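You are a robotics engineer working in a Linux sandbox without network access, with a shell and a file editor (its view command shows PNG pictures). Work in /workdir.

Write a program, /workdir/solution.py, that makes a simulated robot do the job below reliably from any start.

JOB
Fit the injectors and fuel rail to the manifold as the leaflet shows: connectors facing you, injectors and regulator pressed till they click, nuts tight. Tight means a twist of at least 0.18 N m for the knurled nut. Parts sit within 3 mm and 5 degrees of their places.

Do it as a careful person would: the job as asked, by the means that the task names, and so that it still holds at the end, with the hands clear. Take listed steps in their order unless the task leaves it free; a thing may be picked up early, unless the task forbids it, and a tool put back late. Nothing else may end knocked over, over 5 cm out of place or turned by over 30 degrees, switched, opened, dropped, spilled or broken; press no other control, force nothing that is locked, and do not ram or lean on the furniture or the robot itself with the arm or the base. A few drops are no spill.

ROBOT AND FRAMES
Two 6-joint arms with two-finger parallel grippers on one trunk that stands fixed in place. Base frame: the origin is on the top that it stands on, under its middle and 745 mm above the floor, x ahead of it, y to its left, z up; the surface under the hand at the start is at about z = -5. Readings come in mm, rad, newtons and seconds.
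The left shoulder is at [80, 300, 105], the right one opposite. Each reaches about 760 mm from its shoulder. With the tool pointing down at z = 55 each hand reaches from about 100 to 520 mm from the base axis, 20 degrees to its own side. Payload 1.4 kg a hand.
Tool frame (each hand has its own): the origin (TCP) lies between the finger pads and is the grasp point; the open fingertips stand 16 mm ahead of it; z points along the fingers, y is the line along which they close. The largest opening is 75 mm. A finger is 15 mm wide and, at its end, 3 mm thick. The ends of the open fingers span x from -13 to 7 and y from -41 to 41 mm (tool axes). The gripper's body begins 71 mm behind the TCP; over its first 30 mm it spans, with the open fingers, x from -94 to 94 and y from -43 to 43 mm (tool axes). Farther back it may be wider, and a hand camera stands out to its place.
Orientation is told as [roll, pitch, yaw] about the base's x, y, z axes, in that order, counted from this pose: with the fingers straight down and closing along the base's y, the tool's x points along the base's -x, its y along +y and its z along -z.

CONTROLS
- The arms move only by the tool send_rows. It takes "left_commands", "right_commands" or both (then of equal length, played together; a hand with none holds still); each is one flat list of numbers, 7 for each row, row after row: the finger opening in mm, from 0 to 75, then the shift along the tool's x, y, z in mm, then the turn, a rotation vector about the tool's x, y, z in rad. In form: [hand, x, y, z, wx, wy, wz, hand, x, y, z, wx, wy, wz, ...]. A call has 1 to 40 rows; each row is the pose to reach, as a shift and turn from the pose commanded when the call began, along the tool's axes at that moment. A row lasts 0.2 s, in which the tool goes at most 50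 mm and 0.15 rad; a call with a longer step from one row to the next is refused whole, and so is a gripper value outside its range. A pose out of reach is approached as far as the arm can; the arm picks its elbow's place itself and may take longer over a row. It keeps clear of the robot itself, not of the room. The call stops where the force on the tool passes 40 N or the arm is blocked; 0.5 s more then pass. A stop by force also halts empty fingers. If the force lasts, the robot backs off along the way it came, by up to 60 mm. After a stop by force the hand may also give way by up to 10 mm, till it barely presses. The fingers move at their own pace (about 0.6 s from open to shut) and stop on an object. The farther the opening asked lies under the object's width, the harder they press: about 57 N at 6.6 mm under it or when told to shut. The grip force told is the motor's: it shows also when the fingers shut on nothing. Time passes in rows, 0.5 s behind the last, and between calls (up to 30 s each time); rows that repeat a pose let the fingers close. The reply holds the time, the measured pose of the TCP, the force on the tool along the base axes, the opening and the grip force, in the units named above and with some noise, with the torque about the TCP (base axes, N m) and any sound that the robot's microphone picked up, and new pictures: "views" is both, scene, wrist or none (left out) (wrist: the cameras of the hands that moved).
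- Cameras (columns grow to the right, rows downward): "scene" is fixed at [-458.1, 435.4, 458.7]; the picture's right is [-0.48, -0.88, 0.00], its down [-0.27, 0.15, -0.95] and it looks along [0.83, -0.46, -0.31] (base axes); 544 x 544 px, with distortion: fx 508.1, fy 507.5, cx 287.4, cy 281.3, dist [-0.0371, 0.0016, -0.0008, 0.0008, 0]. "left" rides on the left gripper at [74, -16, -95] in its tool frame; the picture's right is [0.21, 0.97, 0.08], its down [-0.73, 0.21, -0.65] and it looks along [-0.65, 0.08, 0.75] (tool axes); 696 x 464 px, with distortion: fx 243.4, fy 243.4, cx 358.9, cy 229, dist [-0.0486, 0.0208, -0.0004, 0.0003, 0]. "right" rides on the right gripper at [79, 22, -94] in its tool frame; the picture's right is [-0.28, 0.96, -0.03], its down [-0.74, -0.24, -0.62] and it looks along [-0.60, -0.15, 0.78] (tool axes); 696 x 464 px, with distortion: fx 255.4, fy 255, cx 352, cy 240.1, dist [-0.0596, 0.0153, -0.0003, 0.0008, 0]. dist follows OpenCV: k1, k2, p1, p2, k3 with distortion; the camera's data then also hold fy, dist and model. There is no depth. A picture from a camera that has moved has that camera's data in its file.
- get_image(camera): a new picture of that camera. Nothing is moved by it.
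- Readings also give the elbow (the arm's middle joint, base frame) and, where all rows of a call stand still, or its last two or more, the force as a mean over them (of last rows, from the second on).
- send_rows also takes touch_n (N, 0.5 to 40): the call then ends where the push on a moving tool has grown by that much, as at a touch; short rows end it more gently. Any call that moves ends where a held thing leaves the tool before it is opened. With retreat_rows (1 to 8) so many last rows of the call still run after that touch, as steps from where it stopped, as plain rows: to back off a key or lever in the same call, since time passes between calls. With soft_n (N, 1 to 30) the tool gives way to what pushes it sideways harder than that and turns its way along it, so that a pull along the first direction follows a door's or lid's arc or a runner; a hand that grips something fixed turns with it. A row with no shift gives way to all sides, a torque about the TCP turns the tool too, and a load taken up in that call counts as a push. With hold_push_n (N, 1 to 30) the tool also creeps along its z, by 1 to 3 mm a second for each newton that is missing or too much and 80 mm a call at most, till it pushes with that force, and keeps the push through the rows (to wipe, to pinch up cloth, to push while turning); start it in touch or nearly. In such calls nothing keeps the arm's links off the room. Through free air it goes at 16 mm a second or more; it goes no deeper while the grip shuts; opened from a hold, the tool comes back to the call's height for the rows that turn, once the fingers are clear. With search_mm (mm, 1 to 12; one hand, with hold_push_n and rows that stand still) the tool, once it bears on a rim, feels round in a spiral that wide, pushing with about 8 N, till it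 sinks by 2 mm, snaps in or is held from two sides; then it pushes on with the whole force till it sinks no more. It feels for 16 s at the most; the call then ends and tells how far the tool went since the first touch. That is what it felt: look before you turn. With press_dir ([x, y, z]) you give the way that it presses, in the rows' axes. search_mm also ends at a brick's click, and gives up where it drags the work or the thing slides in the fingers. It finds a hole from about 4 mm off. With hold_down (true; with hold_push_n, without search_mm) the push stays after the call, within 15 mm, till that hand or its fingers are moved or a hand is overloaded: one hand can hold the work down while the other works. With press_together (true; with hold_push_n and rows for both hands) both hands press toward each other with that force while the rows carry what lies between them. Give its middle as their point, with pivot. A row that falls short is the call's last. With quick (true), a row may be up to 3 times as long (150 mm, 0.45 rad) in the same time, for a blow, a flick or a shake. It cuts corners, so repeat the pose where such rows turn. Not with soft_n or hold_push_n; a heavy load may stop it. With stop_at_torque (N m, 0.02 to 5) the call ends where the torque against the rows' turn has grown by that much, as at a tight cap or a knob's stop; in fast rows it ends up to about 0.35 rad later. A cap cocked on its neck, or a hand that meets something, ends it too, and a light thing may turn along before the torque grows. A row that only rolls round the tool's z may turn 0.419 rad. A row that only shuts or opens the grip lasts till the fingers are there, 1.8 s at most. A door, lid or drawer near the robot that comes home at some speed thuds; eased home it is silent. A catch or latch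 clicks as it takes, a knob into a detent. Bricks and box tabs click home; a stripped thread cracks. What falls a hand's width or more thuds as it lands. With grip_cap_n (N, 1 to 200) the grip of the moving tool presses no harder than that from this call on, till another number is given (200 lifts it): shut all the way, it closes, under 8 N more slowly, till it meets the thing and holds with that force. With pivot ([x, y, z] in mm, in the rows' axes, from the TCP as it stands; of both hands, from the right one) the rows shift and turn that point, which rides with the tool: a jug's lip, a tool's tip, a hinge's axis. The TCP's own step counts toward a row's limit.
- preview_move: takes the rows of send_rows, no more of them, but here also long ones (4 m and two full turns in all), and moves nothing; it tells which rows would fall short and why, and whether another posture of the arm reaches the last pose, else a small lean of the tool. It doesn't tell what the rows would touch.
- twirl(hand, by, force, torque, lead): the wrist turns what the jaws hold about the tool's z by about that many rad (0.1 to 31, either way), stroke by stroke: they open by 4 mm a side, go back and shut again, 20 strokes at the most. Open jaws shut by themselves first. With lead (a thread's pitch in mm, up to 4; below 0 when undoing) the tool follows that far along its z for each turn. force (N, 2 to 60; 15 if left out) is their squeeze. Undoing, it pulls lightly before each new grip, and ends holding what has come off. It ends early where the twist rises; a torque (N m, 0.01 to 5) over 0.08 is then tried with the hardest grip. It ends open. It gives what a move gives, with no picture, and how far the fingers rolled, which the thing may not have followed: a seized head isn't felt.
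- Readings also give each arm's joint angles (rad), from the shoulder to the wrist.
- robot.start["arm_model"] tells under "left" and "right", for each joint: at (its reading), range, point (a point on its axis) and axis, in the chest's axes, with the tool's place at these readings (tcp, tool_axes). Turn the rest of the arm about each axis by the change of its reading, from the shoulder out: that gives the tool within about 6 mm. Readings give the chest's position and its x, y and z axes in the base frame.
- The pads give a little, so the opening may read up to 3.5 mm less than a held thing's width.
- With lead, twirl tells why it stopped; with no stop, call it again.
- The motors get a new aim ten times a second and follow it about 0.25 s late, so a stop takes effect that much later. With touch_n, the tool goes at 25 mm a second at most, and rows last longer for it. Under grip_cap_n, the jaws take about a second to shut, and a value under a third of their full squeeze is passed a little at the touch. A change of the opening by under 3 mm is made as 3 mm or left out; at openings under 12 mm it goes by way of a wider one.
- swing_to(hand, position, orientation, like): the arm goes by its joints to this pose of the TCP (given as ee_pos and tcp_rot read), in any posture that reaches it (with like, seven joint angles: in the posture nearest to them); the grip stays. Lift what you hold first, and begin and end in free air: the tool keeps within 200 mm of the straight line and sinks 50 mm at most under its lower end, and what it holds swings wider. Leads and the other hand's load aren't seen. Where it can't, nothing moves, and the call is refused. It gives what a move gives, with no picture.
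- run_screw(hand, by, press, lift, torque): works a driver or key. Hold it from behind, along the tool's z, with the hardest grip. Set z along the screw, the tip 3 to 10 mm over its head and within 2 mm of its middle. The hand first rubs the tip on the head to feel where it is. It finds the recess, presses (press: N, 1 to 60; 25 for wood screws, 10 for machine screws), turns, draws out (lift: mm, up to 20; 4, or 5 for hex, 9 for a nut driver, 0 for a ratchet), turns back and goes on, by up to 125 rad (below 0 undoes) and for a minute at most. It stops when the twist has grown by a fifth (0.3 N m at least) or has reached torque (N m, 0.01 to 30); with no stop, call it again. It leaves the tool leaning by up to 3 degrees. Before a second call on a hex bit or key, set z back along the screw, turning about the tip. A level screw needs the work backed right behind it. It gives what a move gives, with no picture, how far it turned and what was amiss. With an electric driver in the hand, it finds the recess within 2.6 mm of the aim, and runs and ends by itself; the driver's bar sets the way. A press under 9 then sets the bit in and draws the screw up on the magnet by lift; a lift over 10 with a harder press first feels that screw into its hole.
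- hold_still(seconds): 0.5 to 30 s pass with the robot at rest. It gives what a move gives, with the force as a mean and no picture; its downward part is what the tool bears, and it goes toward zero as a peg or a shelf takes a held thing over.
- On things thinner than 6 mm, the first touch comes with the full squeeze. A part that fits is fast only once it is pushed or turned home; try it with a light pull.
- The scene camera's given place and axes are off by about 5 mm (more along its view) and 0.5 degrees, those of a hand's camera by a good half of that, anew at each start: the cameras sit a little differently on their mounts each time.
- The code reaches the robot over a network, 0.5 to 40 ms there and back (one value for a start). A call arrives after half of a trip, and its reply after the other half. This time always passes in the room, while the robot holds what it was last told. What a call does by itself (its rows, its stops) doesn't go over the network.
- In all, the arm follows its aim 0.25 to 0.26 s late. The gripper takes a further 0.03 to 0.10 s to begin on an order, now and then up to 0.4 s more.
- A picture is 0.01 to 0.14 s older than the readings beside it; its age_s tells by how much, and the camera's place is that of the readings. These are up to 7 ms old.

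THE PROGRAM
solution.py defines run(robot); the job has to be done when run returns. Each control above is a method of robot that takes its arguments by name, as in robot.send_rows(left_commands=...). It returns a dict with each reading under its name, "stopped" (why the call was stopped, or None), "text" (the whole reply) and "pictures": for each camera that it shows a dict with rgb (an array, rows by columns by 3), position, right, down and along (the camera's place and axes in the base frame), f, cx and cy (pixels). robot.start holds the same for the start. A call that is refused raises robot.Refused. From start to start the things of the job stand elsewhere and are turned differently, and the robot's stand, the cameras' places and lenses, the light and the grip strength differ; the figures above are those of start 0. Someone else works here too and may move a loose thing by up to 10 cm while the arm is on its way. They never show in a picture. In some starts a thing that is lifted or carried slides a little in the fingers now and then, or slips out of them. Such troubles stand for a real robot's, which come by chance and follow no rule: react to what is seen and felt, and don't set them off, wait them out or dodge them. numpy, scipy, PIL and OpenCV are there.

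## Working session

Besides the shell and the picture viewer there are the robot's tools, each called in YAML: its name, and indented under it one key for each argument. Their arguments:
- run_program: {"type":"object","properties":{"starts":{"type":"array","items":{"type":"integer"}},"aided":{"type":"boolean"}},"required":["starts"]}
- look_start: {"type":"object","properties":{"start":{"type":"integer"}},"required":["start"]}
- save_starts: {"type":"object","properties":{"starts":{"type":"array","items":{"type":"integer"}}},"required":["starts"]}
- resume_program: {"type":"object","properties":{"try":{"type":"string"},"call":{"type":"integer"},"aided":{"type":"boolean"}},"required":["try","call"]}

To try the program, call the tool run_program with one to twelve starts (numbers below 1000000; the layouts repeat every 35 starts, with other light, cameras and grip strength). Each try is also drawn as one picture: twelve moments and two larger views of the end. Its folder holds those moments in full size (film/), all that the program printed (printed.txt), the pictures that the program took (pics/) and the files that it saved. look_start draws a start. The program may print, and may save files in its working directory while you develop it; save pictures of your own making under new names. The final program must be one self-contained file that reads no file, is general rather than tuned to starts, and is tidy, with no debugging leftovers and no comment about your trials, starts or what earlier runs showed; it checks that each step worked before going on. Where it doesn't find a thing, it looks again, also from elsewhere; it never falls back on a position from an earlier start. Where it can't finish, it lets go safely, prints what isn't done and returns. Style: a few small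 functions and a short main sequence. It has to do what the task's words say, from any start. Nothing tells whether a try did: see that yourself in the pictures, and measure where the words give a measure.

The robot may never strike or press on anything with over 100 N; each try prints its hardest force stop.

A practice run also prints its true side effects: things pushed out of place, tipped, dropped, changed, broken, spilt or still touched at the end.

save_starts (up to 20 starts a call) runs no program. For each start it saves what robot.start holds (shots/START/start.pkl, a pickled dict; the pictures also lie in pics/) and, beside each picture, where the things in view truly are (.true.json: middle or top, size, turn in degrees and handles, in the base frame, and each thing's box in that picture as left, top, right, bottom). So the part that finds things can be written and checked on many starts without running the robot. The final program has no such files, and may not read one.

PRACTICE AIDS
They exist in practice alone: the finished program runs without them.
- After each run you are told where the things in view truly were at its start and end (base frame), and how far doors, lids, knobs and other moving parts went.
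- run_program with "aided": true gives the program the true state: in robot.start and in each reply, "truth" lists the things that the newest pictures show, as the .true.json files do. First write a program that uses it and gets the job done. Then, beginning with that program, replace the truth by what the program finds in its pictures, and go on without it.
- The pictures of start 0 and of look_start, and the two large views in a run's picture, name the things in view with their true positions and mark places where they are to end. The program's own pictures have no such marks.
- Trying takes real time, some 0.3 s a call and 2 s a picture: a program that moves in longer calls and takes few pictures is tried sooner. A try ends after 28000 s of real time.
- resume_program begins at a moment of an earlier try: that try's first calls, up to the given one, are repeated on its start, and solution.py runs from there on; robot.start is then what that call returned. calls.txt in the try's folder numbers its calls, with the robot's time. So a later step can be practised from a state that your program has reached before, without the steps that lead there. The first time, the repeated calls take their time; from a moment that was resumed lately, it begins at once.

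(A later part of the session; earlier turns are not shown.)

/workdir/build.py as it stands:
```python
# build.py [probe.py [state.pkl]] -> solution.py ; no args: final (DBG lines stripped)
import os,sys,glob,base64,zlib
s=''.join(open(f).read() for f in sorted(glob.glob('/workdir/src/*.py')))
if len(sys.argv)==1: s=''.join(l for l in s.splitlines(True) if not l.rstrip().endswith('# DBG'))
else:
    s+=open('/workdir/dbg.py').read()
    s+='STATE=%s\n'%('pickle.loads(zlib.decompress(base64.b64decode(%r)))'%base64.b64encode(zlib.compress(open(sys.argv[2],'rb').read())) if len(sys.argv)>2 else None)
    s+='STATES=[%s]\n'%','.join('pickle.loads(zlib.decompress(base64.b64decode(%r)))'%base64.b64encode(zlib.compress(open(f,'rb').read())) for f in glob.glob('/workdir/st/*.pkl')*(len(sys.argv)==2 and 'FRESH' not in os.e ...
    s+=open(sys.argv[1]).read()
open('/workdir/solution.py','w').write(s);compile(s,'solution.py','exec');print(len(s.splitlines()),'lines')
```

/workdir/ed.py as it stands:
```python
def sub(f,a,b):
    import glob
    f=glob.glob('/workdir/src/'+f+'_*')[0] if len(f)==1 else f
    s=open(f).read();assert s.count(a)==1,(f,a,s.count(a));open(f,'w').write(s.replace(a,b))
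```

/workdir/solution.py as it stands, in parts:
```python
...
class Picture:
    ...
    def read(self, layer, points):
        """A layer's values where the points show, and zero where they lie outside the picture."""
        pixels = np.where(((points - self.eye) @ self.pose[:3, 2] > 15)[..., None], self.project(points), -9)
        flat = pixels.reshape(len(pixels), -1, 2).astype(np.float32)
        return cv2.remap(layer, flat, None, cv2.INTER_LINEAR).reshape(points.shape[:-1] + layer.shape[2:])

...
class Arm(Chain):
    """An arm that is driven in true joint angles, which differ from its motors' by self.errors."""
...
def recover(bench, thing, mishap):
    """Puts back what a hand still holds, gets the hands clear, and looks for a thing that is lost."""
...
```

```bash
cd /workdir && cat src/d_cal.py src/f_models.py | grep -v '# DBG$'
```

```text
# ---------------------------------------------------------------- self-calibration

# Motor angles from which a hand camera sees its half of the bench; both arms use them, mirrored.
SURVEY = np.array([
    [0.47, 0.35, 1.47, 1.37, 0.80, 1.17], [0.51, 0.39, 1.25, 1.04, 0.85, 1.77], [-0.25, 0.26, 1.25, 1.44, 0.95, 1.83],
    [-0.39, 0.37, 1.46, 1.34, 0.78, 1.40], [0.35, -0.50, 2.17, 0.92, 0.99, 1.89], [-0.70, -0.80, 2.31, 1.16, 0.90, 1.89],
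    [-0.65, -0.28, 1.99, 1.17, 0.81, 1.45], [-0.55, -0.18, 1.70, 1.40, 1.37, 0.28], [-0.16, -0.65, 2.20, 1.40, 2.40, -0.56],
    [0.14, -0.16, 1.99, 1.35, 2.25, -1.85], [0.18, 0.20, 1.61, 1.43, 2.28, -1.39], [-0.03, 0.33, 1.34, 1.27, 1.98, -1.81],
    [0.66, -0.42, 2.12, 1.36, 2.36, -1.53], [0.92, 0.16, 1.73, 1.43, 2.40, -1.53], [0.60, 0.10, 1.40, 1.45, 1.57, 0.00],
    [0.10, 0.10, 1.40, 1.45, 1.57, 0.00]])
PARK = np.array([-0.3, -0.6, 1.9, 1.3, 1.57, 0.0])


def lift_clear(arm):
    arm.glide([arm.aim - [0, 0.25, 0, 0, 0, 0]], opening=0)
    arm.recall_aim()
    arm.glide([PARK])


def survey(arms, variety):
    """Has each hand take pictures of its half of the bench."""
    pictures = []
    for arm in arms:
        for aim in SURVEY - variety * RANDOM.uniform([-1, 0, 0, 0, 0, -2], [1, 1, 0, 1, 0, 2], SURVEY.shape):
            arm.glide([aim], speed=40, rest=1)
            pictures.append(arm.look())
        arm.glide([PARK])
    return pictures


def features(picture):
    grey = cv2.createCLAHE(2, (6, 4)).apply(cv2.cvtColor(picture.rgb, cv2.COLOR_RGB2GRAY))
    points, looks = cv2.SIFT_create(2000, contrastThreshold=0.015).detectAndCompute(grey, None)
    return picture.sights(np.array([p.pt for p in points]) - 0.25), np.sqrt(looks / looks.sum(1, keepdims=True))


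def matches(pictures):
    """Pairs of picture numbers, and the directions in which both see one point."""
    found, pairs = [features(p) for p in pictures], []
    for i, j in itertools.combinations(range(len(pictures)), 2):
        if pictures[i].pose[:3, 2] @ pictures[j].pose[:3, 2] < 0.3:
            continue
        alike = found[i][1] @ found[j][1].T
        mate, best = alike.argmax(1), alike.max(1)
        good = alike.argmax(0)[mate] == np.arange(len(mate))
        alike[np.arange(len(mate)), mate] = 0
        good &= (1 - best < 0.6 * (1 - alike.max(1))) & (norm(found[i][0] - found[j][0][mate]) > 0.02)
        a, b = found[i][0][good], found[j][0][mate[good]]
        if len(a) >= 15:
            mask = cv2.findEssentialMat(a[:, :2], b[:, :2], np.eye(3), cv2.USAC_ACCURATE, 0.999, 0.004)[1]
            kept = np.flatnonzero(mask) if mask is not None and mask.sum() >= 12 else []
            pairs += [np.r_[i, j, a[k], b[k]] for k in kept[::len(kept) // 60 + 1]]
    pairs = np.array(pairs)
    return pairs[:, 0].astype(int), pairs[:, 1].astype(int), pairs[:, 2:5], pairs[:, 5:]


def calibrate(arms, pictures):
    """Sets the arms' errors so that rays to matched points meet, with the bench at z = 0. Returns those points."""
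    i, j, a, b = matches(pictures)
    motors, lags = np.array([p.motors for p in pictures]), np.array([p.lag for p in pictures])

    def rays(x):
        poses = np.zeros((len(pictures), 4, 4))
        for arm, part in zip(arms, x.reshape(2, -1)):
            arm.assume(USUAL_ERRORS + ERROR_SPREAD * part)
            own = [p.arm is arm for p in pictures]
            poses[own] = arm.tool_at(arm.true_joints(motors[own], lags[own])) @ arm.mount
        return (poses[i, :3, 3], poses[j, :3, 3] - poses[i, :3, 3],
                np.einsum("nab,nb->na", poses[i, :3, :3], a), np.einsum("nab,nb->na", poses[j, :3, :3], b))

    def misses(x):
        _, baseline, u, v = rays(x)
        across = np.cross(baseline, u)
        return 250 * (across * v).sum(1) / np.hypot(norm(across), norm(np.cross(baseline, v)))

    def residuals(x, scale):
        miss = misses(x) / scale
        return np.r_[np.sign(miss) * scale * np.sqrt(np.log1p(miss ** 2)) / 2, x]

    x = np.zeros(2 * len(USUAL_ERRORS))
    for scale in (10, 2, 0.6):
        x = least_squares(residuals, x, args=(scale,), method="lm", ftol=1e-5).x
    eye, baseline, u, v = rays(x)
    normal = np.cross(u, v)
    points = eye + u * ((np.cross(baseline, v) * normal).sum(1) / norm(normal) ** 2)[:, None]
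    points = points[(abs(misses(x)) < 1) & (norm(np.cross(unit(u), unit(v))) > 0.2)]
    level = inverse(bench_plane(points))
    for arm in arms:
        arm.foot = level @ arm.foot
    for picture in pictures:
        picture.locate()
    return apply(level, points)


def bench_plane(points):
    """A pose on the plane in which most of the low points lie."""
    points = points[(abs(points - [300, 0, 0]) < [300, 550, 30]).all(1)]
    terms = np.c_[points[:, :2], np.ones(len(points))]
    plane = np.array([0, 0, np.percentile(points[:, 2], 30)])
    for scale in np.geomspace(5, 1.5, 20):
        trust = 1 / (1 + ((points[:, 2] - terms @ plane) / scale) ** 2)
        plane = np.linalg.lstsq(terms * trust[:, None], points[:, 2] * trust, rcond=None)[0]
    return pose([0, 0, plane[2]], spin([plane[1], -plane[0], 0]))


# The gripper in its tool frame: the finger on the +y side when shut, the body, and about where the camera is.
FINGER = (hull([7, 0, 16], [-5, 0, 16], [7, 3, 16], [-5, 3, 16], [7, 0, -66], [7, 27, -66], [-60, 0, -46],
               [-60, 13, -46], [-60, 0, -66], [-60, 19, -66])
          + hull([-60, 0, -46], [-60, 13, -46], [-96, 0, -61], [-96, 14, -61], [-96, 0, -73], [-96, 14, -73],
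                 [7, 0, -73], [7, 27, -73], [7, 0, -66], [7, 27, -66]))
PALM = (box([-94, -43, -92], [0, 43, -66]) + rod(30, -195, -92, (-44, 0)) + box([-96, -16, -118], [-70, 16, -92]))
CAMERA = [84, 0, -104]

TRUNK = sum([box([20, y - 112, 0], [97, y + 112, 16]) + box([22, y - 107, 38], [98, y + 107, 66])
             + rod(35, 0, 65, (62, y)) + rod(46, 65, 150, (64, y)) for y in (-300, 300)],
            rod(58, 0, 70) + rod(28, 0, 150) + rod(40, 150, 900))


@functools.lru_cache(maxsize=None)
def fingers(opening):
    finger = FINGER.moved(pose([0, opening / 2, 0]))
    return finger + finger.moved(np.diag([1.0, -1, 1, 1]))


# The parts at their usual size. Each stands on its origin as it will in the end, with x away from the robot.
PORTS, STUDS = [(0, 114), (0, 38), (0, -38), (0, -114)], [(26, 76), (26, -76)]
BLOCK_HEIGHT, STUD_TOP, RAIL_HEIGHT, SOCKET = 41.5, 96.8, 63.8, (0, -152)
ALONG_X = pose(axes=about(Y, np.pi / 2))
MANIFOLD = sum(
    [rod(15.4, 0, 4, at) + ring(10.4, 4, at) + rod(16, 42, 80, (16, at[1]), rims=(0, 0)).moved(ALONG_X) for at in PORTS]
    + [rod(9.9, 0, 4, at) + rod(3.8, 4, 75.3, at, rims=(0, 0)) + rod(3.9, 75.3, STUD_TOP, at) for at in STUDS]
    + [rod(6.2, -33, -29, (x, y), rims=(0, 1)) for x in (-39.3, 106.5) for y in (-159, 159)]
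    + [box([-51, -170, -BLOCK_HEIGHT], [116, 170, -33], 8), beam(74, 110, -143, 143, -33, 2, 11)],
    box([-24, -150, -33], [42, 150, 0]))
SEAL = rod(10, 0, 9.6) + ring(5.2, 9.6)
SPACER = rod(9.4, 0, 65.5) + ring(5.2, 65.5)
NUT = rod(12.8, 4, 15) + ring(4.5, 15) + rod(9, 0, 4) + ring(4.5, 0)
INJECTOR = (rod(4.8, 0, 18.5) + rod(9.5, 18.5, 37) + rod(10, 37, 63.4) + rod(10, 63.4, 68.8, top=6, rims=(0, 0))
            + rod(6, 68.8, 84, rims=(0, 0)) + ring(6, 78.5) + ring(6, 80.8) + rod(6, 84, 87.7, top=4.4, rims=(0, 1))
            + box([-23.6, -7.7, 46.4], [-6, 7.7, 58.4], 2.5) + Shape(creases=box([-23.8, -5.8, 48.1], [-20, 5.8, 56], 2.5).creases))
REGULATOR = (rod(5, 0, 11.7, rims=(1, 0)) + rod(5, 11.7, 15.6, top=18) + rod(18, 15.6, 25, rims=(0, 1)) + rod(20, 25, 29)
             + rod(15.7, 29, 45) + rod(15.7, 45, 48, top=7, rims=(0, 0)) + rod(2.5, 48, 58.4))
RAIL = sum(
    [rod(10.5, 0, 13.8, at) for at in PORTS]
    + [box([9, y - 14.2, 6], [40, y + 14.2, 10.5], 3) + ring(4.6, 10.5, (x, y)) for x, y in STUDS]
    + [rod(12, 32.3, 46.5, SOCKET) + ring(6.4, 46.5, SOCKET), line([-6, 139, 31.3], [6, 139, 31.3]),
       rod(3.5, 140, 162).moved(pose([0, 0, 23.4], about(X, -np.pi / 2)))],
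    beam(-8.8, 8.8, -168.5, 140, 14.5, 32.3, 1.8))
# The leaflet's board, its foot and its props. Its side edges and the frames of its panels tell its width.
LEAFLET = sum([hull(*[[x, y, z] for x, z in section for y in (-side, side)])
               for side, section in [(213, [(-6, 0), (14, 0), (152, 273), (172, 273)]), (211, [(0, 0), (196, 0), (0, 4), (196, 4)]),
                                     (140, [(0, 0), (200, 0), (172, 273)])]]
              + [line([6, y, 10], [130, y, 225], 6) for y in (-210, -201, 201, 210)], Shape())
STAND_SIZES = {"injector stand": (170, 40, 28), "regulator stand": (60, 60, 20)}
```

```bash
cd /workdir && cat > e.py <<'EOF'
from ed import sub
sub('l','''    thing.mishaps += 1
    lost =''','''    print(f"Taking up the {thing.kind.name} anew, as {mishap}.")
    thing.mishaps += 1
    lost =''')
sub('l','''            del left[0]
''','''            del left[0]
        print("All parts are fitted.")
''')
EOF
PYTHONPATH=. python3 e.py && python3 build.py && cat > lint.py <<'EOF'
import ast,builtins,re,symtable
s=open('solution.py').read();t=ast.parse(s)
top=symtable.symtable(s,'s','exec');G={x.get_name() for x in top.get_symbols() if x.is_assigned() or x.is_imported() or x.is_namespace()}
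def walk(tb):
    for x in tb.get_symbols():
        if x.is_global() and x.is_referenced() and x.get_name() not in G and not hasattr(builtins,x.get_name()): print('undefined',tb.get_name(),x.get_name())
    for c in tb.get_children(): walk(c)
walk(top)
for g in G:
    if len(re.findall(r'\b%s\b'%g,s))<2: print('unused global',g)
for f in ast.walk(t):
    if isinstance(f,ast.FunctionDef):
        st={n.id for n in ast.walk(f) if isinstance(n,ast.Name) and isinstance(n.ctx,ast.Store)}|{a.arg for a in f.args.args}
        ld={n.id for n in ast.walk(f) if isinstance(n,ast.Name) and isinstance(n.ctx,ast.Load)}
        if st-ld-{'_','self'}: print('unused local',f.name,st-ld)
        if len(re.findall(r'\b%s\b'%f.name,s))<2 and not f.name.startswith('__'): print('unused def',f.name)
        if f.end_lineno-f.lineno>33: print('long',f.name,f.end_lineno-f.lineno)
print(re.findall(r'.*(?:\blog\(|DBG|pickle|open\(|truth|snap\(|\bstart \d|trial).*',s));print(max(map(len,s.splitlines())))
EOF
python3 lint.py; grep -n '^ *#' solution.py | cut -c1-170; rm -rf v/src_049; cp -r src v/src_049; cp solution.py v/final_049.py; df -h /workdir | tail -1
```

```text
1987 lines
unused global run
long calibrate 35
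unused local tint_layer {'light'}
unused def run
['        rgb = np.log(cv2.blur(picture.rgb * picture.arm.gains, (5, 5)) + 8)']
154
17:# ---------------------------------------------------------------- geometry
84:# ---------------------------------------------------------------- kinematics
147:# ---------------------------------------------------------------- arms and cameras
153:# Joint offsets, play, flex, and twists of the camera's mount and the arm's foot: usual values and how much they vary.
439:# ---------------------------------------------------------------- self-calibration
441:# Motor angles from which a hand camera sees its half of the bench; both arms use them, mirrored.
544:# ---------------------------------------------------------------- shapes
663:# The gripper in its tool frame: the finger on the +y side when shut, the body, and about where the camera is.
682:# The parts at their usual size. Each stands on its origin as it will in the end, with x away from the robot.
706:# The leaflet's board, its foot and its props. Its side edges and the frames of its panels tell its width.
714:# ---------------------------------------------------------------- fitting shapes to pictures
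797:# ---------------------------------------------------------------- finding things
1129:# ---------------------------------------------------------------- keeping clear
1232:# ---------------------------------------------------------------- what stands where
1400:# ---------------------------------------------------------------- taking and carrying
1402:# The point gripped, how far ahead of the TCP it lies, the width there, how much wider the fingers open, and a cost.
1416:# Tilts at which a toppled thing may be put down on its way back to standing; from the slight ones it rocks upright.
1694:# ---------------------------------------------------------------- fitting the parts
1696:# Heights in the manifold's drawing: of the seat's rim, below which the part has entered, and of its end place;
1697:# then how far off the middle it may be when it has entered, and the push with which it is set in.
/dev/vda        252G   18G   64G  23% /
```

```bash
cd /workdir && grep -n -B3 -A16 "^def tint_layer" solution.py
```

```text
920-
921-
922-@functools.lru_cache(maxsize=100)
923:def tint_layer(picture, tint):
924-    """How well each pixel has the tint, on a logarithmic scale."""
925-    rgb = cv2.GaussianBlur(picture.rgb * picture.arm.gains / 255, (0, 0), 0.8)
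926-    light, red, yellow = cv2.split(cv2.cvtColor(np.minimum(rgb, 1), cv2.COLOR_RGB2Lab))
927-    blue = (rgb[..., 2] - rgb[..., 0]) / (rgb[..., 2] + rgb[..., 0] + 0.04)
928-    if tint == "green":
929-        share = ramp((rgb[..., 1] - rgb[..., ::2].max(-1)) / (rgb[..., 1] + 0.12), 0.07, 0.16)
930-    elif tint == "plain":
931-        share = ramp(blue, 0.15, 0.08)
932-    elif tint == "dark":
933-        share = ramp(rgb[..., 2] / np.median(rgb[..., 2][picture.unhidden > 0]), 0.9, 0.6) * (0.4 + 0.6 * ramp(blue, 0.2, 0.12))
934-    else:
935-        share = ramp(yellow + red / 2, 4, 14) * ramp(red, -18, -10)
936-        share = np.maximum(share, ramp(picture.lab[..., 0], 85, 95)) if tint == "brass" else share
937-    return np.uint8(100 * np.log1p(11.5 * share) + 0.5)
938-
939-
```

```bash
cd /workdir && sed -i 's/    light, red, yellow = cv2.split/    _, red, yellow = cv2.split/' src/h_find.py && python3 build.py && python3 lint.py | head -3 && rm -rf v/src_049; cp -r src v/src_049; cp solution.py v/final_049.py
```

```text
1987 lines
unused global run
long calibrate 35
unused def run
```

run_program:
  starts: [25,26,27,28,29,30,31,32,33,34]
  aided: false

```text
start 25: the program ran to its end; ended at 2442 s after 1590 calls; force stops 0; side effects: none; picture: runs/049_start25/film.png
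truly, at the start (base frame, mm): injector seal middle [247.0, 185.0, 4.0], turned 55.0 degrees; injector seal middle [387.0, -338.0, 4.0], turned 63.0 degrees; injector seal middle [198.0, 244.0, 4.0], turned -151.0 degrees; injector seal middle [111.0, -37.0, 4.0], turned 138.0 degrees; fuel rail middle [256.0, -153.0, 23.0], turned -84.0 degrees; rail spacer middle [424.0, -410.0, 33.0], turned -152.0 degrees; rail spacer middle [528.0, -296.0, 33.0], turned 93.0 degrees; orange injector middle [275.0, 325.0, 9.0], turned -23.0 degrees; orange injector middle [214.0, 62.0, 9.0], turned -90.0 degrees; orange injector middle [264.0, 151.0, 9.0], turned 94.0 degrees; orange injector middle [134.0, 155.0, 9.0], turned 146.0 degrees; knurled nut middle [399.0, -294.0, 7.0], turned 157.0 degrees; knurled nut middle [316.0, 353.0, 7.0], turned 16.0 degrees; pressure regulator middle [238.0, -401.0, 19.0], turned -50.0 degrees; injector stand middle [437.0, 206.0, 13.0], turned -118.0 degrees; regulator stand middle [324.0, -412.0, 9.0], turned -52.0 degrees
truly, at the end (base frame, mm): injector seal middle [387.0, -130.0, 47.0], turned 93.0 degrees; injector seal middle [395.0, -207.0, 47.0], turned -50.0 degrees; fuel rail middle [397.0, -94.0, 132.0], turned -85.0 degrees; rail spacer middle [417.0, -166.0, 80.0], turned -63.0 degrees; orange injector middle [387.0, -208.0, 77.0], turned -85.0 degrees; orange injector middle [365.0, 24.0, 77.0], turned -85.0 degrees; orange injector middle [373.0, -53.0, 77.0], turned -85.0 degrees; orange injector middle [380.0, -131.0, 77.0], turned -84.0 degrees; knurled nut middle [403.0, -11.0, 127.0], turned -18.0 degrees; knurled nut middle [417.0, -166.0, 127.0], turned -57.0 degrees; pressure regulator middle [397.0, -247.0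, 173.0], turned -148.0 degrees; regulator stand middle [324.0, -412.0, 9.0], turned -52.0 degrees; injector stand middle [437.0, 206.0, 13.0], turned -118.0 degrees; leaflet middle [473.0, 673.0, 127.0], turned -170.0 degrees
Taking up the regulator anew, as the regulator is gone.
All parts are fitted.

start 26: the program ran to its end; ended at 2104 s after 1394 calls; force stops 0; side effects: none; picture: runs/049_start26/film.png
truly, at the start (base frame, mm): injector seal middle [513.0, 214.0, -4.0], turned -166.0 degrees; injector seal middle [420.0, 350.0, -4.0], turned -121.0 degrees; injector seal middle [241.0, 123.0, -4.0], turned 79.0 degrees; fuel rail middle [185.0, 302.0, 14.0], turned 56.0 degrees; rail spacer middle [209.0, -169.0, 22.0], turned 51.0 degrees; rail spacer middle [327.0, 245.0, 22.0], turned -174.0 degrees; orange injector middle [445.0, 477.0, 0.0], turned -18.0 degrees; orange injector middle [428.0, 254.0, 5.0], turned -114.0 degrees; orange injector middle [460.0, 14.0, 5.0], turned -46.0 degrees; orange injector middle [565.0, 190.0, 0.0], turned -159.0 degrees; knurled nut middle [188.0, 85.0, -1.0], turned 81.0 degrees; knurled nut middle [276.0, 252.0, -1.0], turned -128.0 degrees; pressure regulator middle [262.0, -91.0, 10.0], turned 99.0 degrees; injector stand middle [563.0, 384.0, 10.0], turned -100.0 degrees; leaflet middle [581.0, -73.0, 115.0], turned -127.0 degrees; regulator stand middle [125.0, -91.0, 20.0], turned -169.0 degrees
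truly, at the end (base frame, mm): injector seal middle [303.0, 11.0, 35.0], turned 95.0 degrees; injector seal middle [425.0, 185.0, 36.0], turned -179.0 degrees; injector seal middle [344.0, 69.0, 36.0], turned -80.0 degrees; injector seal middle [384.0, 127.0, 36.0], turned 1.0 degrees; fuel rail middle [372.0, 88.0, 113.0], turned -125.0 degrees; rail spacer middle [343.0, 26.0, 65.0], turned 88.0 degrees; rail spacer middle [425.0, 143.0, 65.0], turned -33.0 degrees; orange injector middle [297.0, 15.0, 63.0], turned -125.0 degrees; orange injector middle [419.0, 189.0, 63.0], turned -125.0 degrees; orange injector middle [379.0, 131.0, 63.0], turned -125.0 degrees; orange injector middle [338.0, 73.0, 63.0], turned -125.0 degrees; knurled nut middle [343.0, 26.0, 108.0], turned -21.0 degrees; knurled nut middle [425.0, 142.0, 108.0], turned 37.0 degrees; pressure regulator middle [281.0, -18.0, 151.0], turned 3.0 degrees; regulator stand middle [125.0, -91.0, 20.0], turned -169.0 degrees; injector stand middle [563.0, 384.0, 10.0], turned -100.0 degrees
All parts are fitted.

start 27: the program ran to its end; ended at 2043 s after 1413 calls; force stops 0; side effects: none; picture: runs/049_start27/film.png
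truly, at the start (base frame, mm): injector seal middle [378.0, -334.0, 0.0], turned 130.0 degrees; injector seal middle [307.0, 313.0, 0.0], turned 5.0 degrees; injector seal middle [272.0, 372.0, 0.0], turned -68.0 degrees; injector seal middle [216.0, 7.0, 0.0], turned -146.0 degrees; fuel rail middle [272.0, 22.0, 17.0], turned -88.0 degrees; rail spacer middle [324.0, 28.0, 27.0], turned 10.0 degrees; rail spacer middle [197.0, -206.0, 27.0], turned 52.0 degrees; orange injector middle [548.0, 213.0, 4.0], turned -179.0 degrees; orange injector middle [353.0, 503.0, 4.0], turned 51.0 degrees; orange injector middle [171.0, 208.0, 4.0], turned 153.0 degrees; orange injector middle [454.0, 421.0, 4.0], turned -153.0 degrees; knurled nut middle [279.0, 280.0, 2.0], turned 137.0 degrees; knurled nut middle [176.0, 97.0, 2.0], turned -14.0 degrees; pressure regulator middle [451.0, -279.0, 13.0], turned -22.0 degrees; injector stand middle [436.0, 358.0, 8.0], turned -50.0 degrees; regulator stand middle [303.0, -278.0, 4.0], turned 142.0 degrees
truly, at the end (base frame, mm): injector seal middle [380.0, 159.0, 40.0], turned 77.0 degrees; injector seal middle [391.0, -60.0, 40.0], turned 61.0 degrees; injector seal middle [384.0, 86.0, 40.0], turned -93.0 degrees; fuel rail middle [399.0, 48.0, 120.0], turned -87.0 degrees; rail spacer middle [407.0, 125.0, 71.0], turned 112.0 degrees; orange injector middle [374.0, 160.0, 69.0], turned -89.0 degrees; orange injector middle [384.0, -60.0, 68.0], turned -87.0 degrees; orange injector middle [377.0, 86.0, 68.0], turned -88.0 degrees; orange injector middle [381.0, 13.0, 68.0], turned -87.0 degrees; knurled nut middle [407.0, 124.0, 115.0], turned 109.0 degrees; knurled nut middle [415.0, -22.0, 115.0], turned 98.0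 degrees; pressure regulator middle [392.0, -97.0, 159.0], turned 65.0 degrees; regulator stand middle [303.0, -278.0, 4.0], turned 142.0 degrees; injector stand middle [436.0, 358.0, 8.0], turned -50.0 degrees
All parts are fitted.

start 28: the program ran to its end; ended at 2433 s after 1641 calls; force stops 0; side effects: none; picture: runs/049_start28/film.png
truly, at the start (base frame, mm): injector seal middle [198.0, -3.0, -3.0], turned -67.0 degrees; injector seal middle [147.0, 31.0, -3.0], turned -6.0 degrees; injector seal middle [673.0, -388.0, -3.0], turned -18.0 degrees; injector seal middle [135.0, 84.0, -3.0], turned 139.0 degrees; fuel rail middle [287.0, -235.0, 16.0], turned -85.0 degrees; rail spacer middle [522.0, -598.0, 25.0], turned 85.0 degrees; rail spacer middle [420.0, -407.0, 25.0], turned -49.0 degrees; orange injector middle [478.0, 64.0, 1.0], turned -114.0 degrees; orange injector middle [281.0, -6.0, 1.0], turned -4.0 degrees; orange injector middle [353.0, -108.0, 10.0], turned -59.0 degrees; orange injector middle [339.0, 43.0, 1.0], turned -166.0 degrees; knurled nut middle [182.0, -246.0, -1.0], turned 62.0 degrees; knurled nut middle [191.0, -443.0, -1.0], turned -78.0 degrees; pressure regulator middle [423.0, -563.0, 11.0], turned 140.0 degrees; regulator stand middle [317.0, -518.0, 2.0], turned -132.0 degrees; injector stand middle [385.0, 90.0, 6.0], turned -69.0 degrees
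truly, at the end (base frame, mm): injector seal middle [403.0, -148.0, 39.0], turned -74.0 degrees; injector seal middle [412.0, -224.0, 39.0], turned 141.0 degrees; injector seal middle [422.0, -300.0, 39.0], turned 51.0 degrees; fuel rail middle [421.0, -188.0, 123.0], turned -83.0 degrees; rail spacer middle [444.0, -260.0, 72.0], turned 178.0 degrees; rail spacer middle [424.0, -106.0, 72.0], turned -29.0 degrees; orange injector middle [415.0, -302.0, 69.0], turned -83.0 degrees; orange injector middle [405.0, -225.0, 69.0], turned -83.0 degrees; orange injector middle [385.0, -72.0, 69.0], turned -83.0 degrees; orange injector middle [395.0, -149.0, 69.0], turned -83.0 degrees; knurled nut middle [424.0, -106.0, 118.0], turned -82.0 degrees; knurled nut middle [443.0, -259.0, 118.0], turned -67.0 degrees; pressure regulator middle [425.0, -341.0, 165.0], turned -126.0 degrees; regulator stand middle [317.0, -518.0, 2.0], turned -132.0 degrees; injector stand middle [385.0, 90.0, 6.0], turned -69.0 degrees; leaflet middle [491.0, 575.0, 130.0], turned -174.0 degrees
All parts are fitted.

start 29: the program ran to its end; ended at 2865 s after 1930 calls; force stops 0; side effects: none; picture: runs/049_start29/film.png
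truly, at the start (base frame, mm): injector seal middle [194.0, -5.0, 3.0], turned -23.0 degrees; injector seal middle [251.0, 164.0, 3.0], turned -30.0 degrees; injector seal middle [166.0, -246.0, 3.0], turned -16.0 degrees; injector seal middle [395.0, -288.0, 3.0], turned 21.0 degrees; fuel rail middle [292.0, -88.0, 22.0], turned -76.0 degrees; rail spacer middle [515.0, -401.0, 32.0], turned -11.0 degrees; rail spacer middle [578.0, -358.0, 32.0], turned 98.0 degrees; orange injector middle [456.0, 135.0, 11.0], turned 117.0 degrees; orange injector middle [337.0, -14.0, 15.0], turned -168.0 degrees; orange injector middle [485.0, 311.0, 8.0], turned -128.0 degrees; orange injector middle [456.0, 198.0, 8.0], turned -20.0 degrees; knurled nut middle [409.0, 281.0, 6.0], turned 61.0 degrees; knurled nut middle [193.0, 132.0, 6.0], turned 98.0 degrees; pressure regulator middle [473.0, -292.0, 18.0], turned -14.0 degrees; regulator stand middle [377.0, -372.0, 8.0], turned -29.0 degrees; injector stand middle [321.0, 202.0, 19.0], turned -79.0 degrees
truly, at the end (base frame, mm): injector seal middle [425.0, -186.0, 47.0], turned -95.0 degrees; injector seal middle [409.0, -108.0, 47.0], turned 139.0 degrees; fuel rail middle [415.0, -71.0, 132.0], turned -79.0 degrees; rail spacer middle [443.0, -141.0, 80.0], turned 24.0 degrees; rail spacer middle [413.0, 13.0, 80.0], turned 72.0 degrees; orange injector middle [386.0, -33.0, 77.0], turned -78.0 degrees; orange injector middle [370.0, 44.0, 77.0], turned -78.0 degrees; orange injector middle [418.0, -187.0, 77.0], turned -78.0 degrees; orange injector middle [402.0, -110.0, 77.0], turned -79.0 degrees; knurled nut middle [443.0, -142.0, 127.0], turned 45.0 degrees; knurled nut middle [412.0, 12.0, 127.0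], turned 129.0 degrees; pressure regulator middle [431.0, -225.0, 174.0], turned -33.0 degrees; regulator stand middle [377.0, -372.0, 8.0], turned -29.0 degrees; injector stand middle [321.0, 202.0, 19.0], turned -79.0 degrees
Taking up the seal anew, as the seal is gone.
Taking up the nut anew, as the right arm stopped: stopped in row 5 (right hand): the held thing left the tool; the commanded pose is now the measured one.
All parts are fitted.

start 30: the program ran to its end; ended at 2868 s after 1967 calls; force stops 2, the hardest at 40 N; side effects: none; picture: runs/049_start30/film.png
truly, at the start (base frame, mm): injector seal middle [440.0, 366.0, 4.0], turned -154.0 degrees; injector seal middle [264.0, 393.0, 4.0], turned -177.0 degrees; injector seal middle [336.0, 489.0, 4.0], turned 38.0 degrees; injector seal middle [143.0, 206.0, 4.0], turned -114.0 degrees; fuel rail middle [239.0, 48.0, 24.0], turned -83.0 degrees; rail spacer middle [173.0, -260.0, 34.0], turned 3.0 degrees; rail spacer middle [73.0, -77.0, 34.0], turned -154.0 degrees; orange injector middle [182.0, 340.0, 9.0], turned 150.0 degrees; orange injector middle [314.0, 32.0, 18.0], turned -99.0 degrees; orange injector middle [99.0, 111.0, 9.0], turned 162.0 degrees; orange injector middle [530.0, 346.0, 9.0], turned 34.0 degrees; knurled nut middle [172.0, -73.0, 7.0], turned -151.0 degrees; knurled nut middle [430.0, -170.0, 7.0], turned 41.0 degrees; pressure regulator middle [358.0, -183.0, 19.0], turned -75.0 degrees; injector stand middle [324.0, 336.0, 14.0], turned -105.0 degrees; regulator stand middle [304.0, -222.0, 10.0], turned -110.0 degrees
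truly, at the end (base frame, mm): injector seal middle [362.0, 25.0, 49.0], turned 7.0 degrees; injector seal middle [352.0, 105.0, 49.0], turned -52.0 degrees; fuel rail middle [371.0, 64.0, 137.0], turned -83.0 degrees; rail spacer middle [395.0, -11.0, 83.0], turned 92.0 degrees; rail spacer middle [374.0, 149.0, 83.0], turned -16.0 degrees; orange injector middle [334.0, 185.0, 80.0], turned -82.0 degrees; orange injector middle [364.0, -56.0, 81.0], turned -84.0 degrees; orange injector middle [344.0, 105.0, 80.0], turned -84.0 degrees; orange injector middle [354.0, 25.0, 80.0], turned -84.0 degrees; knurled nut middle [374.0, 149.0, 132.0], turned -95.0 degrees; knurled nut middle [394.0, -11.0, 132.0], turned -36.0 degrees; pressure regulator middle [376.0, -95.0, 180.0], turned 23.0 degrees; injector stand middle [324.0, 336.0, 14.0], turned -105.0 degrees; regulator stand middle [304.0, -222.0, 10.0], turned -110.0 degrees
Taking up the seal anew, as the left arm stopped: stopped in row 7 (left hand): the held thing left the tool; the commanded pose is now the measured one.
Taking up the seal anew, as the seal was left to rock.
Taking up the seal anew, as the right arm stopped: stopped in row 12 (right hand): the force on the tool passed its limit at 40 N (the readings are from after the stop); the commanded pose is now the measured one.
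Taking up the seal anew, as the right arm stopped: stopped in row 10 (right hand): the force on the tool passed its limit at 40 N (the readings are from after the stop); the commanded pose is now the measured one.
Taking up the injector anew, as the injector doesn't go in.
Taking up the injector anew, as the right arm stopped: stopped in row 7 (right hand): the held thing left the tool; the commanded pose is now the measured one.
All parts are fitted.

start 31: the program ran to its end; ended at 3152 s after 2152 calls; force stops 0; side effects: none; picture: runs/049_start31/film.png
truly, at the start (base frame, mm): injector seal middle [300.0, 197.0, 2.0], turned -16.0 degrees; injector seal middle [370.0, -348.0, 2.0], turned 142.0 degrees; injector seal middle [370.0, 265.0, 2.0], turned 14.0 degrees; injector seal middle [276.0, -467.0, 2.0], turned -142.0 degrees; fuel rail middle [295.0, -108.0, 20.0], turned -92.0 degrees; rail spacer middle [243.0, -446.0, 29.0], turned 168.0 degrees; rail spacer middle [453.0, -358.0, 29.0], turned -128.0 degrees; orange injector middle [354.0, 372.0, 6.0], turned 57.0 degrees; orange injector middle [505.0, 366.0, 6.0], turned 90.0 degrees; orange injector middle [183.0, 132.0, 6.0], turned -47.0 degrees; orange injector middle [158.0, -30.0, 6.0], turned -179.0 degrees; knurled nut middle [318.0, 77.0, 4.0], turned 128.0 degrees; knurled nut middle [491.0, 128.0, 4.0], turned -92.0 degrees; pressure regulator middle [182.0, -149.0, 16.0], turned 70.0 degrees; injector stand middle [432.0, 186.0, 16.0], turned -129.0 degrees; regulator stand middle [265.0, -344.0, 7.0], turned -104.0 degrees
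truly, at the end (base frame, mm): injector seal middle [405.0, 13.0, 42.0], turned 157.0 degrees; injector seal middle [396.0, -60.0, 42.0], turned -9.0 degrees; injector seal middle [377.0, -205.0, 42.0], turned 4.0 degrees; injector seal middle [386.0, -132.0, 42.0], turned -13.0 degrees; fuel rail middle [403.0, -101.0, 122.0], turned -98.0 degrees; rail spacer middle [406.0, -172.0, 73.0], turned -111.0 degrees; rail spacer middle [425.0, -26.0, 73.0], turned -177.0 degrees; orange injector middle [369.0, -204.0, 70.0], turned -97.0 degrees; orange injector middle [379.0, -132.0, 70.0], turned -99.0 degrees; orange injector middle [398.0, 14.0, 71.0], turned -98.0 degrees; orange injector middle [388.0, -59.0, 70.0], turned -97.0 degrees; knurled nut middle [425.0, -27.0, 117.0], turned -169.0 degrees; knurled nut middle [406.0, -172.0, 117.0], turned -43.0 degrees; pressure regulator middle [371.0, -241.0, 161.0], turned -168.0 degrees; regulator stand middle [265.0, -344.0, 7.0], turned -104.0 degrees
Taking up the seal anew, as the seal is gone.
Taking up the seal anew, as the fingers missed the seal.
Taking up the seal anew, as the seal is gone.
Taking up the seal anew, as the fingers missed the seal.
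Taking up the seal anew, as the fingers missed the seal.
All parts are fitted.

start 32: the program ran to its end; ended at 7 s after 6 calls; force stops 1, the hardest at 51 N; side effects: none; picture: runs/049_start32/film.png
truly, at the start (base frame, mm): injector seal middle [148.0, -201.0, 3.0], turned -126.0 degrees; injector seal middle [387.0, 235.0, 3.0], turned -68.0 degrees; injector seal middle [136.0, 133.0, 3.0], turned 43.0 degrees; injector seal middle [553.0, -526.0, 3.0], turned -44.0 degrees; fuel rail middle [269.0, -235.0, 20.0], turned 101.0 degrees; rail spacer middle [425.0, -365.0, 29.0], turned 165.0 degrees; rail spacer middle [332.0, -557.0, 29.0], turned 176.0 degrees; orange injector middle [236.0, 222.0, 7.0], turned -115.0 degrees; orange injector middle [400.0, 45.0, 7.0], turned 125.0 degrees; orange injector middle [169.0, 205.0, 7.0], turned 14.0 degrees; orange injector middle [94.0, 30.0, 7.0], turned 7.0 degrees; knurled nut middle [434.0, -413.0, 5.0], turned 104.0 degrees; knurled nut middle [195.0, 40.0, 5.0], turned 179.0 degrees; pressure regulator middle [185.0, -475.0, 16.0], turned -104.0 degrees; injector stand middle [316.0, 113.0, 11.0], turned -84.0 degrees; leaflet middle [628.0, -128.0, 138.0], turned -75.0 degrees
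truly, at the end (base frame, mm): injector seal middle [148.0, -201.0, 3.0], turned -126.0 degrees; injector seal middle [387.0, 235.0, 3.0], turned -68.0 degrees; injector seal middle [136.0, 133.0, 3.0], turned 43.0 degrees; injector seal middle [553.0, -526.0, 3.0], turned -44.0 degrees; fuel rail middle [269.0, -235.0, 20.0], turned 101.0 degrees; rail spacer middle [425.0, -365.0, 29.0], turned 165.0 degrees; rail spacer middle [332.0, -557.0, 29.0], turned 176.0 degrees; orange injector middle [236.0, 222.0, 7.0], turned -115.0 degrees; orange injector middle [400.0, 45.0, 7.0], turned 125.0 degrees; orange injector middle [169.0, 205.0, 7.0], turned 14.0 degrees; orange injector middle [94.0, 30.0, 7.0], turned 7.0 degrees; knurled nut middle [434.0, -413.0, 5.0], turned 104.0 degrees; knurled nut middle [195.0, 40.0, 5.0], turned 179.0 degrees; pressure regulator middle [185.0, -475.0, 16.0], turned -104.0 degrees; leaflet middle [317.0, 557.0, 138.0], turned -166.0 degrees; leaflet middle [628.0, -128.0, 138.0], turned -75.0 degrees
Stopped, as the right arm stopped: stopped in row 4 (right hand): the force on the tool passed its limit at 51 N (the readings are from after the stop); the commanded pose is now the measured one. Not fitted: seal, seal, seal, seal, spacer, spacer, injector, injector, injector, injector, rail, nut, nut, regulator.

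start 33: the program ran to its end; ended at 2359 s after 1599 calls; force stops 3, the hardest at 40 N; side effects: none; picture: runs/049_start33/film.png
truly, at the start (base frame, mm): injector seal middle [188.0, 166.0, -2.0], turned -154.0 degrees; injector seal middle [323.0, 184.0, -2.0], turned 170.0 degrees; injector seal middle [221.0, 361.0, -2.0], turned -99.0 degrees; fuel rail middle [266.0, -6.0, 16.0], turned -79.0 degrees; rail spacer middle [434.0, -271.0, 26.0], turned 77.0 degrees; rail spacer middle [574.0, -236.0, 26.0], turned -130.0 degrees; orange injector middle [427.0, 332.0, 3.0], turned 43.0 degrees; orange injector middle [273.0, 459.0, 3.0], turned 162.0 degrees; orange injector middle [233.0, 246.0, 3.0], turned -41.0 degrees; orange injector middle [131.0, -6.0, 3.0], turned 121.0 degrees; knurled nut middle [117.0, 129.0, 1.0], turned -104.0 degrees; knurled nut middle [388.0, -398.0, 1.0], turned -128.0 degrees; pressure regulator middle [534.0, -185.0, 12.0], turned 36.0 degrees; regulator stand middle [348.0, -296.0, 3.0], turned -86.0 degrees; injector stand middle [328.0, 268.0, 7.0], turned -58.0 degrees; leaflet middle [617.0, 159.0, 120.0], turned -76.0 degrees
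truly, at the end (base frame, mm): injector seal middle [370.0, 35.0, 39.0], turned 162.0 degrees; injector seal middle [396.0, -110.0, 39.0], turned 162.0 degrees; injector seal middle [383.0, -38.0, 39.0], turned -170.0 degrees; fuel rail middle [389.0, -2.0, 119.0], turned -80.0 degrees; rail spacer middle [414.0, -70.0, 70.0], turned -22.0 degrees; orange injector middle [376.0, -39.0, 67.0], turned -80.0 degrees; orange injector middle [389.0, -111.0, 67.0], turned -81.0 degrees; orange injector middle [350.0, 106.0, 67.0], turned -80.0 degrees; orange injector middle [363.0, 33.0, 67.0], turned -79.0 degrees; knurled nut middle [414.0, -69.0, 114.0], turned -70.0 degrees; pressure regulator middle [402.0, -147.0, 158.0], turned -57.0 degrees; injector stand middle [328.0, 268.0, 7.0], turned -58.0 degrees; regulator stand middle [348.0, -296.0, 3.0], turned -86.0 degrees; leaflet middle [381.0, 735.0, 120.0], turned -171.0 degrees; leaflet middle [617.0, 159.0, 120.0], turned -76.0 degrees
Taking up the seal anew, as the left arm stopped: stopped in row 10 (left hand): the force on the tool passed its limit at 40 N (the readings are from after the stop); the commanded pose is now the measured one.
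Taking up the seal anew, as the left arm stopped: stopped in row 10 (left hand): the force on the tool passed its limit at 40 N (the readings are from after the stop); the commanded pose is now the measured one.
Taking up the seal anew, as the right arm stopped: stopped in row 10 (right hand): the force on the tool passed its limit at 40 N (the readings are from after the stop); the commanded pose is now the measured one.
Taking up the injector anew, as the left arm stopped: stopped in row 5 (left hand): the held thing left the tool; the commanded pose is now the measured one.
All parts are fitted.

start 34: the program ran to its end; ended at 2316 s after 1547 calls; force stops 2, the hardest at 40 N; side effects: none; picture: runs/049_start34/film.png
truly, at the start (base frame, mm): injector seal middle [249.0, 342.0, -2.0], turned -87.0 degrees; injector seal middle [97.0, -58.0, -2.0], turned -60.0 degrees; injector seal middle [428.0, 203.0, -2.0], turned 10.0 degrees; injector seal middle [207.0, -73.0, -2.0], turned -156.0 degrees; fuel rail middle [291.0, 27.0, 17.0], turned -92.0 degrees; rail spacer middle [458.0, -361.0, 25.0], turned 121.0 degrees; rail spacer middle [248.0, -374.0, 25.0], turned -142.0 degrees; orange injector middle [292.0, 387.0, 2.0], turned -87.0 degrees; orange injector middle [128.0, 55.0, 2.0], turned 117.0 degrees; orange injector middle [229.0, 246.0, 2.0], turned -172.0 degrees; orange injector middle [179.0, 151.0, 2.0], turned -71.0 degrees; knurled nut middle [551.0, 221.0, 0.0], turned -95.0 degrees; knurled nut middle [165.0, -8.0, 0.0], turned 67.0 degrees; pressure regulator middle [151.0, -188.0, 11.0], turned 33.0 degrees; injector stand middle [379.0, 267.0, 6.0], turned -96.0 degrees; regulator stand middle [282.0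, -290.0, 2.0], turned -89.0 degrees
truly, at the end (base frame, mm): injector seal middle [339.0, -136.0, 38.0], turned 162.0 degrees; injector seal middle [342.0, 10.0, 38.0], turned 116.0 degrees; injector seal middle [341.0, -63.0, 38.0], turned 91.0 degrees; injector seal middle [344.0, 83.0, 38.0], turned 93.0 degrees; fuel rail middle [354.0, -30.0, 117.0], turned -91.0 degrees; rail spacer middle [365.0, -101.0, 69.0], turned -40.0 degrees; orange injector middle [333.0, -136.0, 66.0], turned -91.0 degrees; orange injector middle [334.0, -63.0, 66.0], turned -91.0 degrees; orange injector middle [336.0, 10.0, 66.0], turned -92.0 degrees; orange injector middle [337.0, 83.0, 66.0], turned -90.0 degrees; knurled nut middle [365.0, -100.0, 113.0], turned 57.0 degrees; knurled nut middle [369.0, 46.0, 113.0], turned 137.0 degrees; pressure regulator middle [338.0, -172.0, 157.0], turned 62.0 degrees; regulator stand middle [282.0, -290.0, 2.0], turned -89.0 degrees; injector stand middle [379.0, 267.0, 6.0], turned -96.0 degrees
Taking up the seal anew, as the fingers missed the seal.
Taking up the seal anew, as the left arm stopped: stopped in row 11 (left hand): the force on the tool passed its limit at 40 N (the readings are from after the stop); the commanded pose is now the measured one.
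Taking up the seal anew, as the right arm stopped: stopped in row 10 (right hand): the force on the tool passed its limit at 40 N (the readings are from after the stop); the commanded pose is now the measured one.
All parts are fitted.
```

View /workdir/runs/049_start32/film.png

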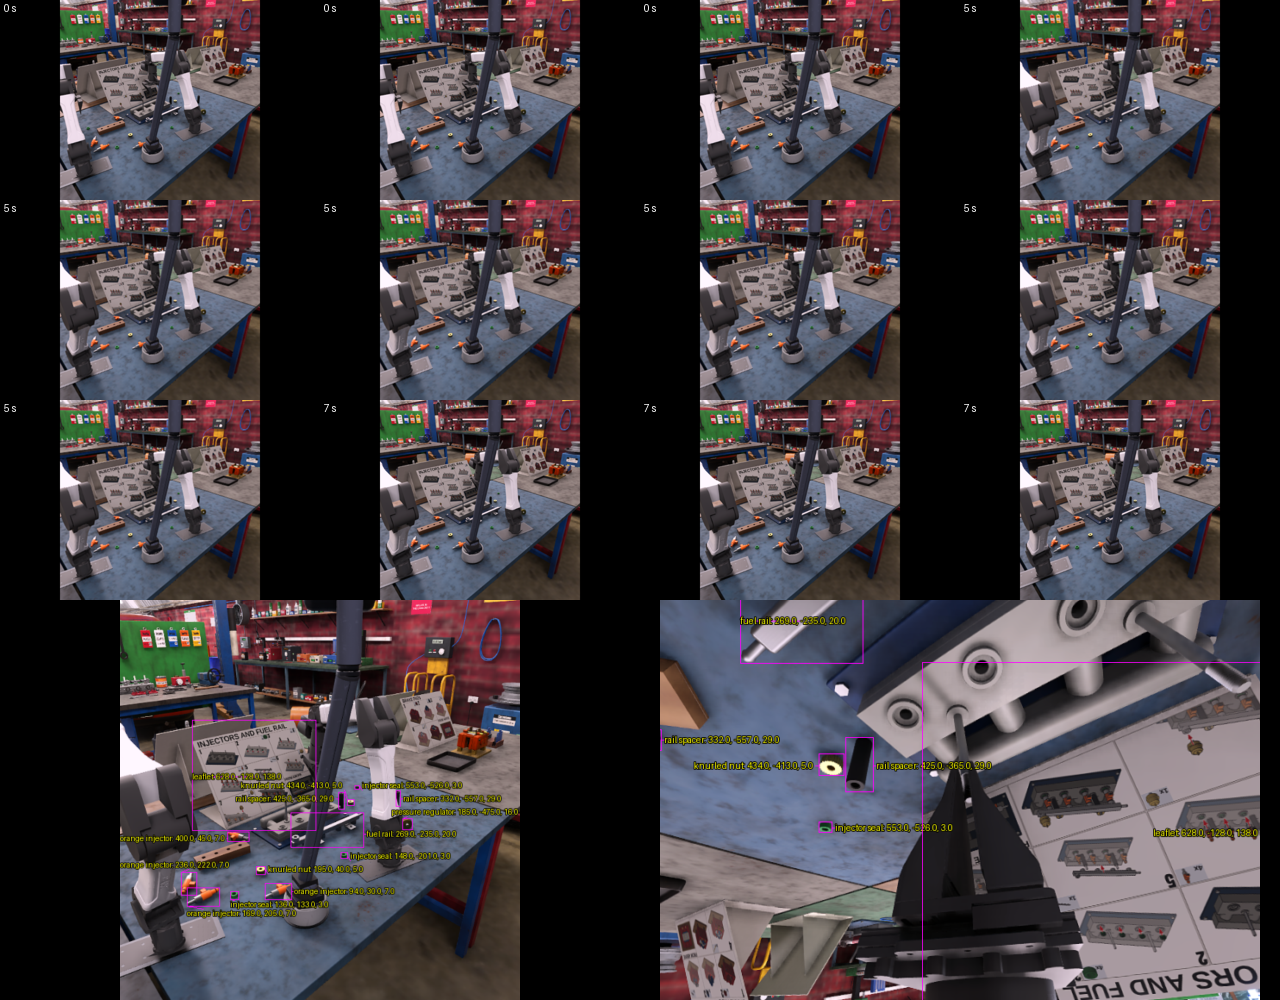

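```bash
cd /workdir; ls runs/049_start32 runs/049_start32/* | head -50; cat runs/049_start32/calls.txt; cat runs/049_start32/printed.txt | cut -c1-300
```

```text
runs/049_start32/calls.txt
runs/049_start32/film.png
runs/049_start32/printed.txt
runs/049_start32/solution.py

runs/049_start32:
calls.txt
film
film.png
pics
printed.txt
solution.py

runs/049_start32/film:
00_0s.png
01_0s.png
02_0s.png
03_5s.png
04_5s.png
05_5s.png
06_5s.png
07_5s.png
08_5s.png
09_7s.png
10_7s.png
11_7s.png

runs/049_start32/pics:
000_left.json
000_left.png
000_right.json
000_right.png
000_scene.json
000_scene.png
1 1.3 s send_rows
2 2.0 s swing_to
3 3.8 s send_rows
4 5.1 s send_rows
5 5.8 s swing_to
6 7.0 s send_rows
Stopped, as the right arm stopped: stopped in row 4 (right hand): the force on the tool passed its limit at 51 N (the readings are from after the stop); the commanded pose is now the measured one. Not fitted: seal, seal, seal, seal, spacer, spacer, injector, injector, injector, injector, rail, nut, 
```

save_starts:
  starts: [32,67,102]

```text
shots/32: start.pkl, pics/000_scene.true.json, pics/000_right.true.json, pics/000_left.true.json
shots/67: start.pkl, pics/000_scene.true.json, pics/000_right.true.json, pics/000_left.true.json
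shots/102: start.pkl, pics/000_scene.true.json, pics/000_right.true.json, pics/000_left.true.json
```

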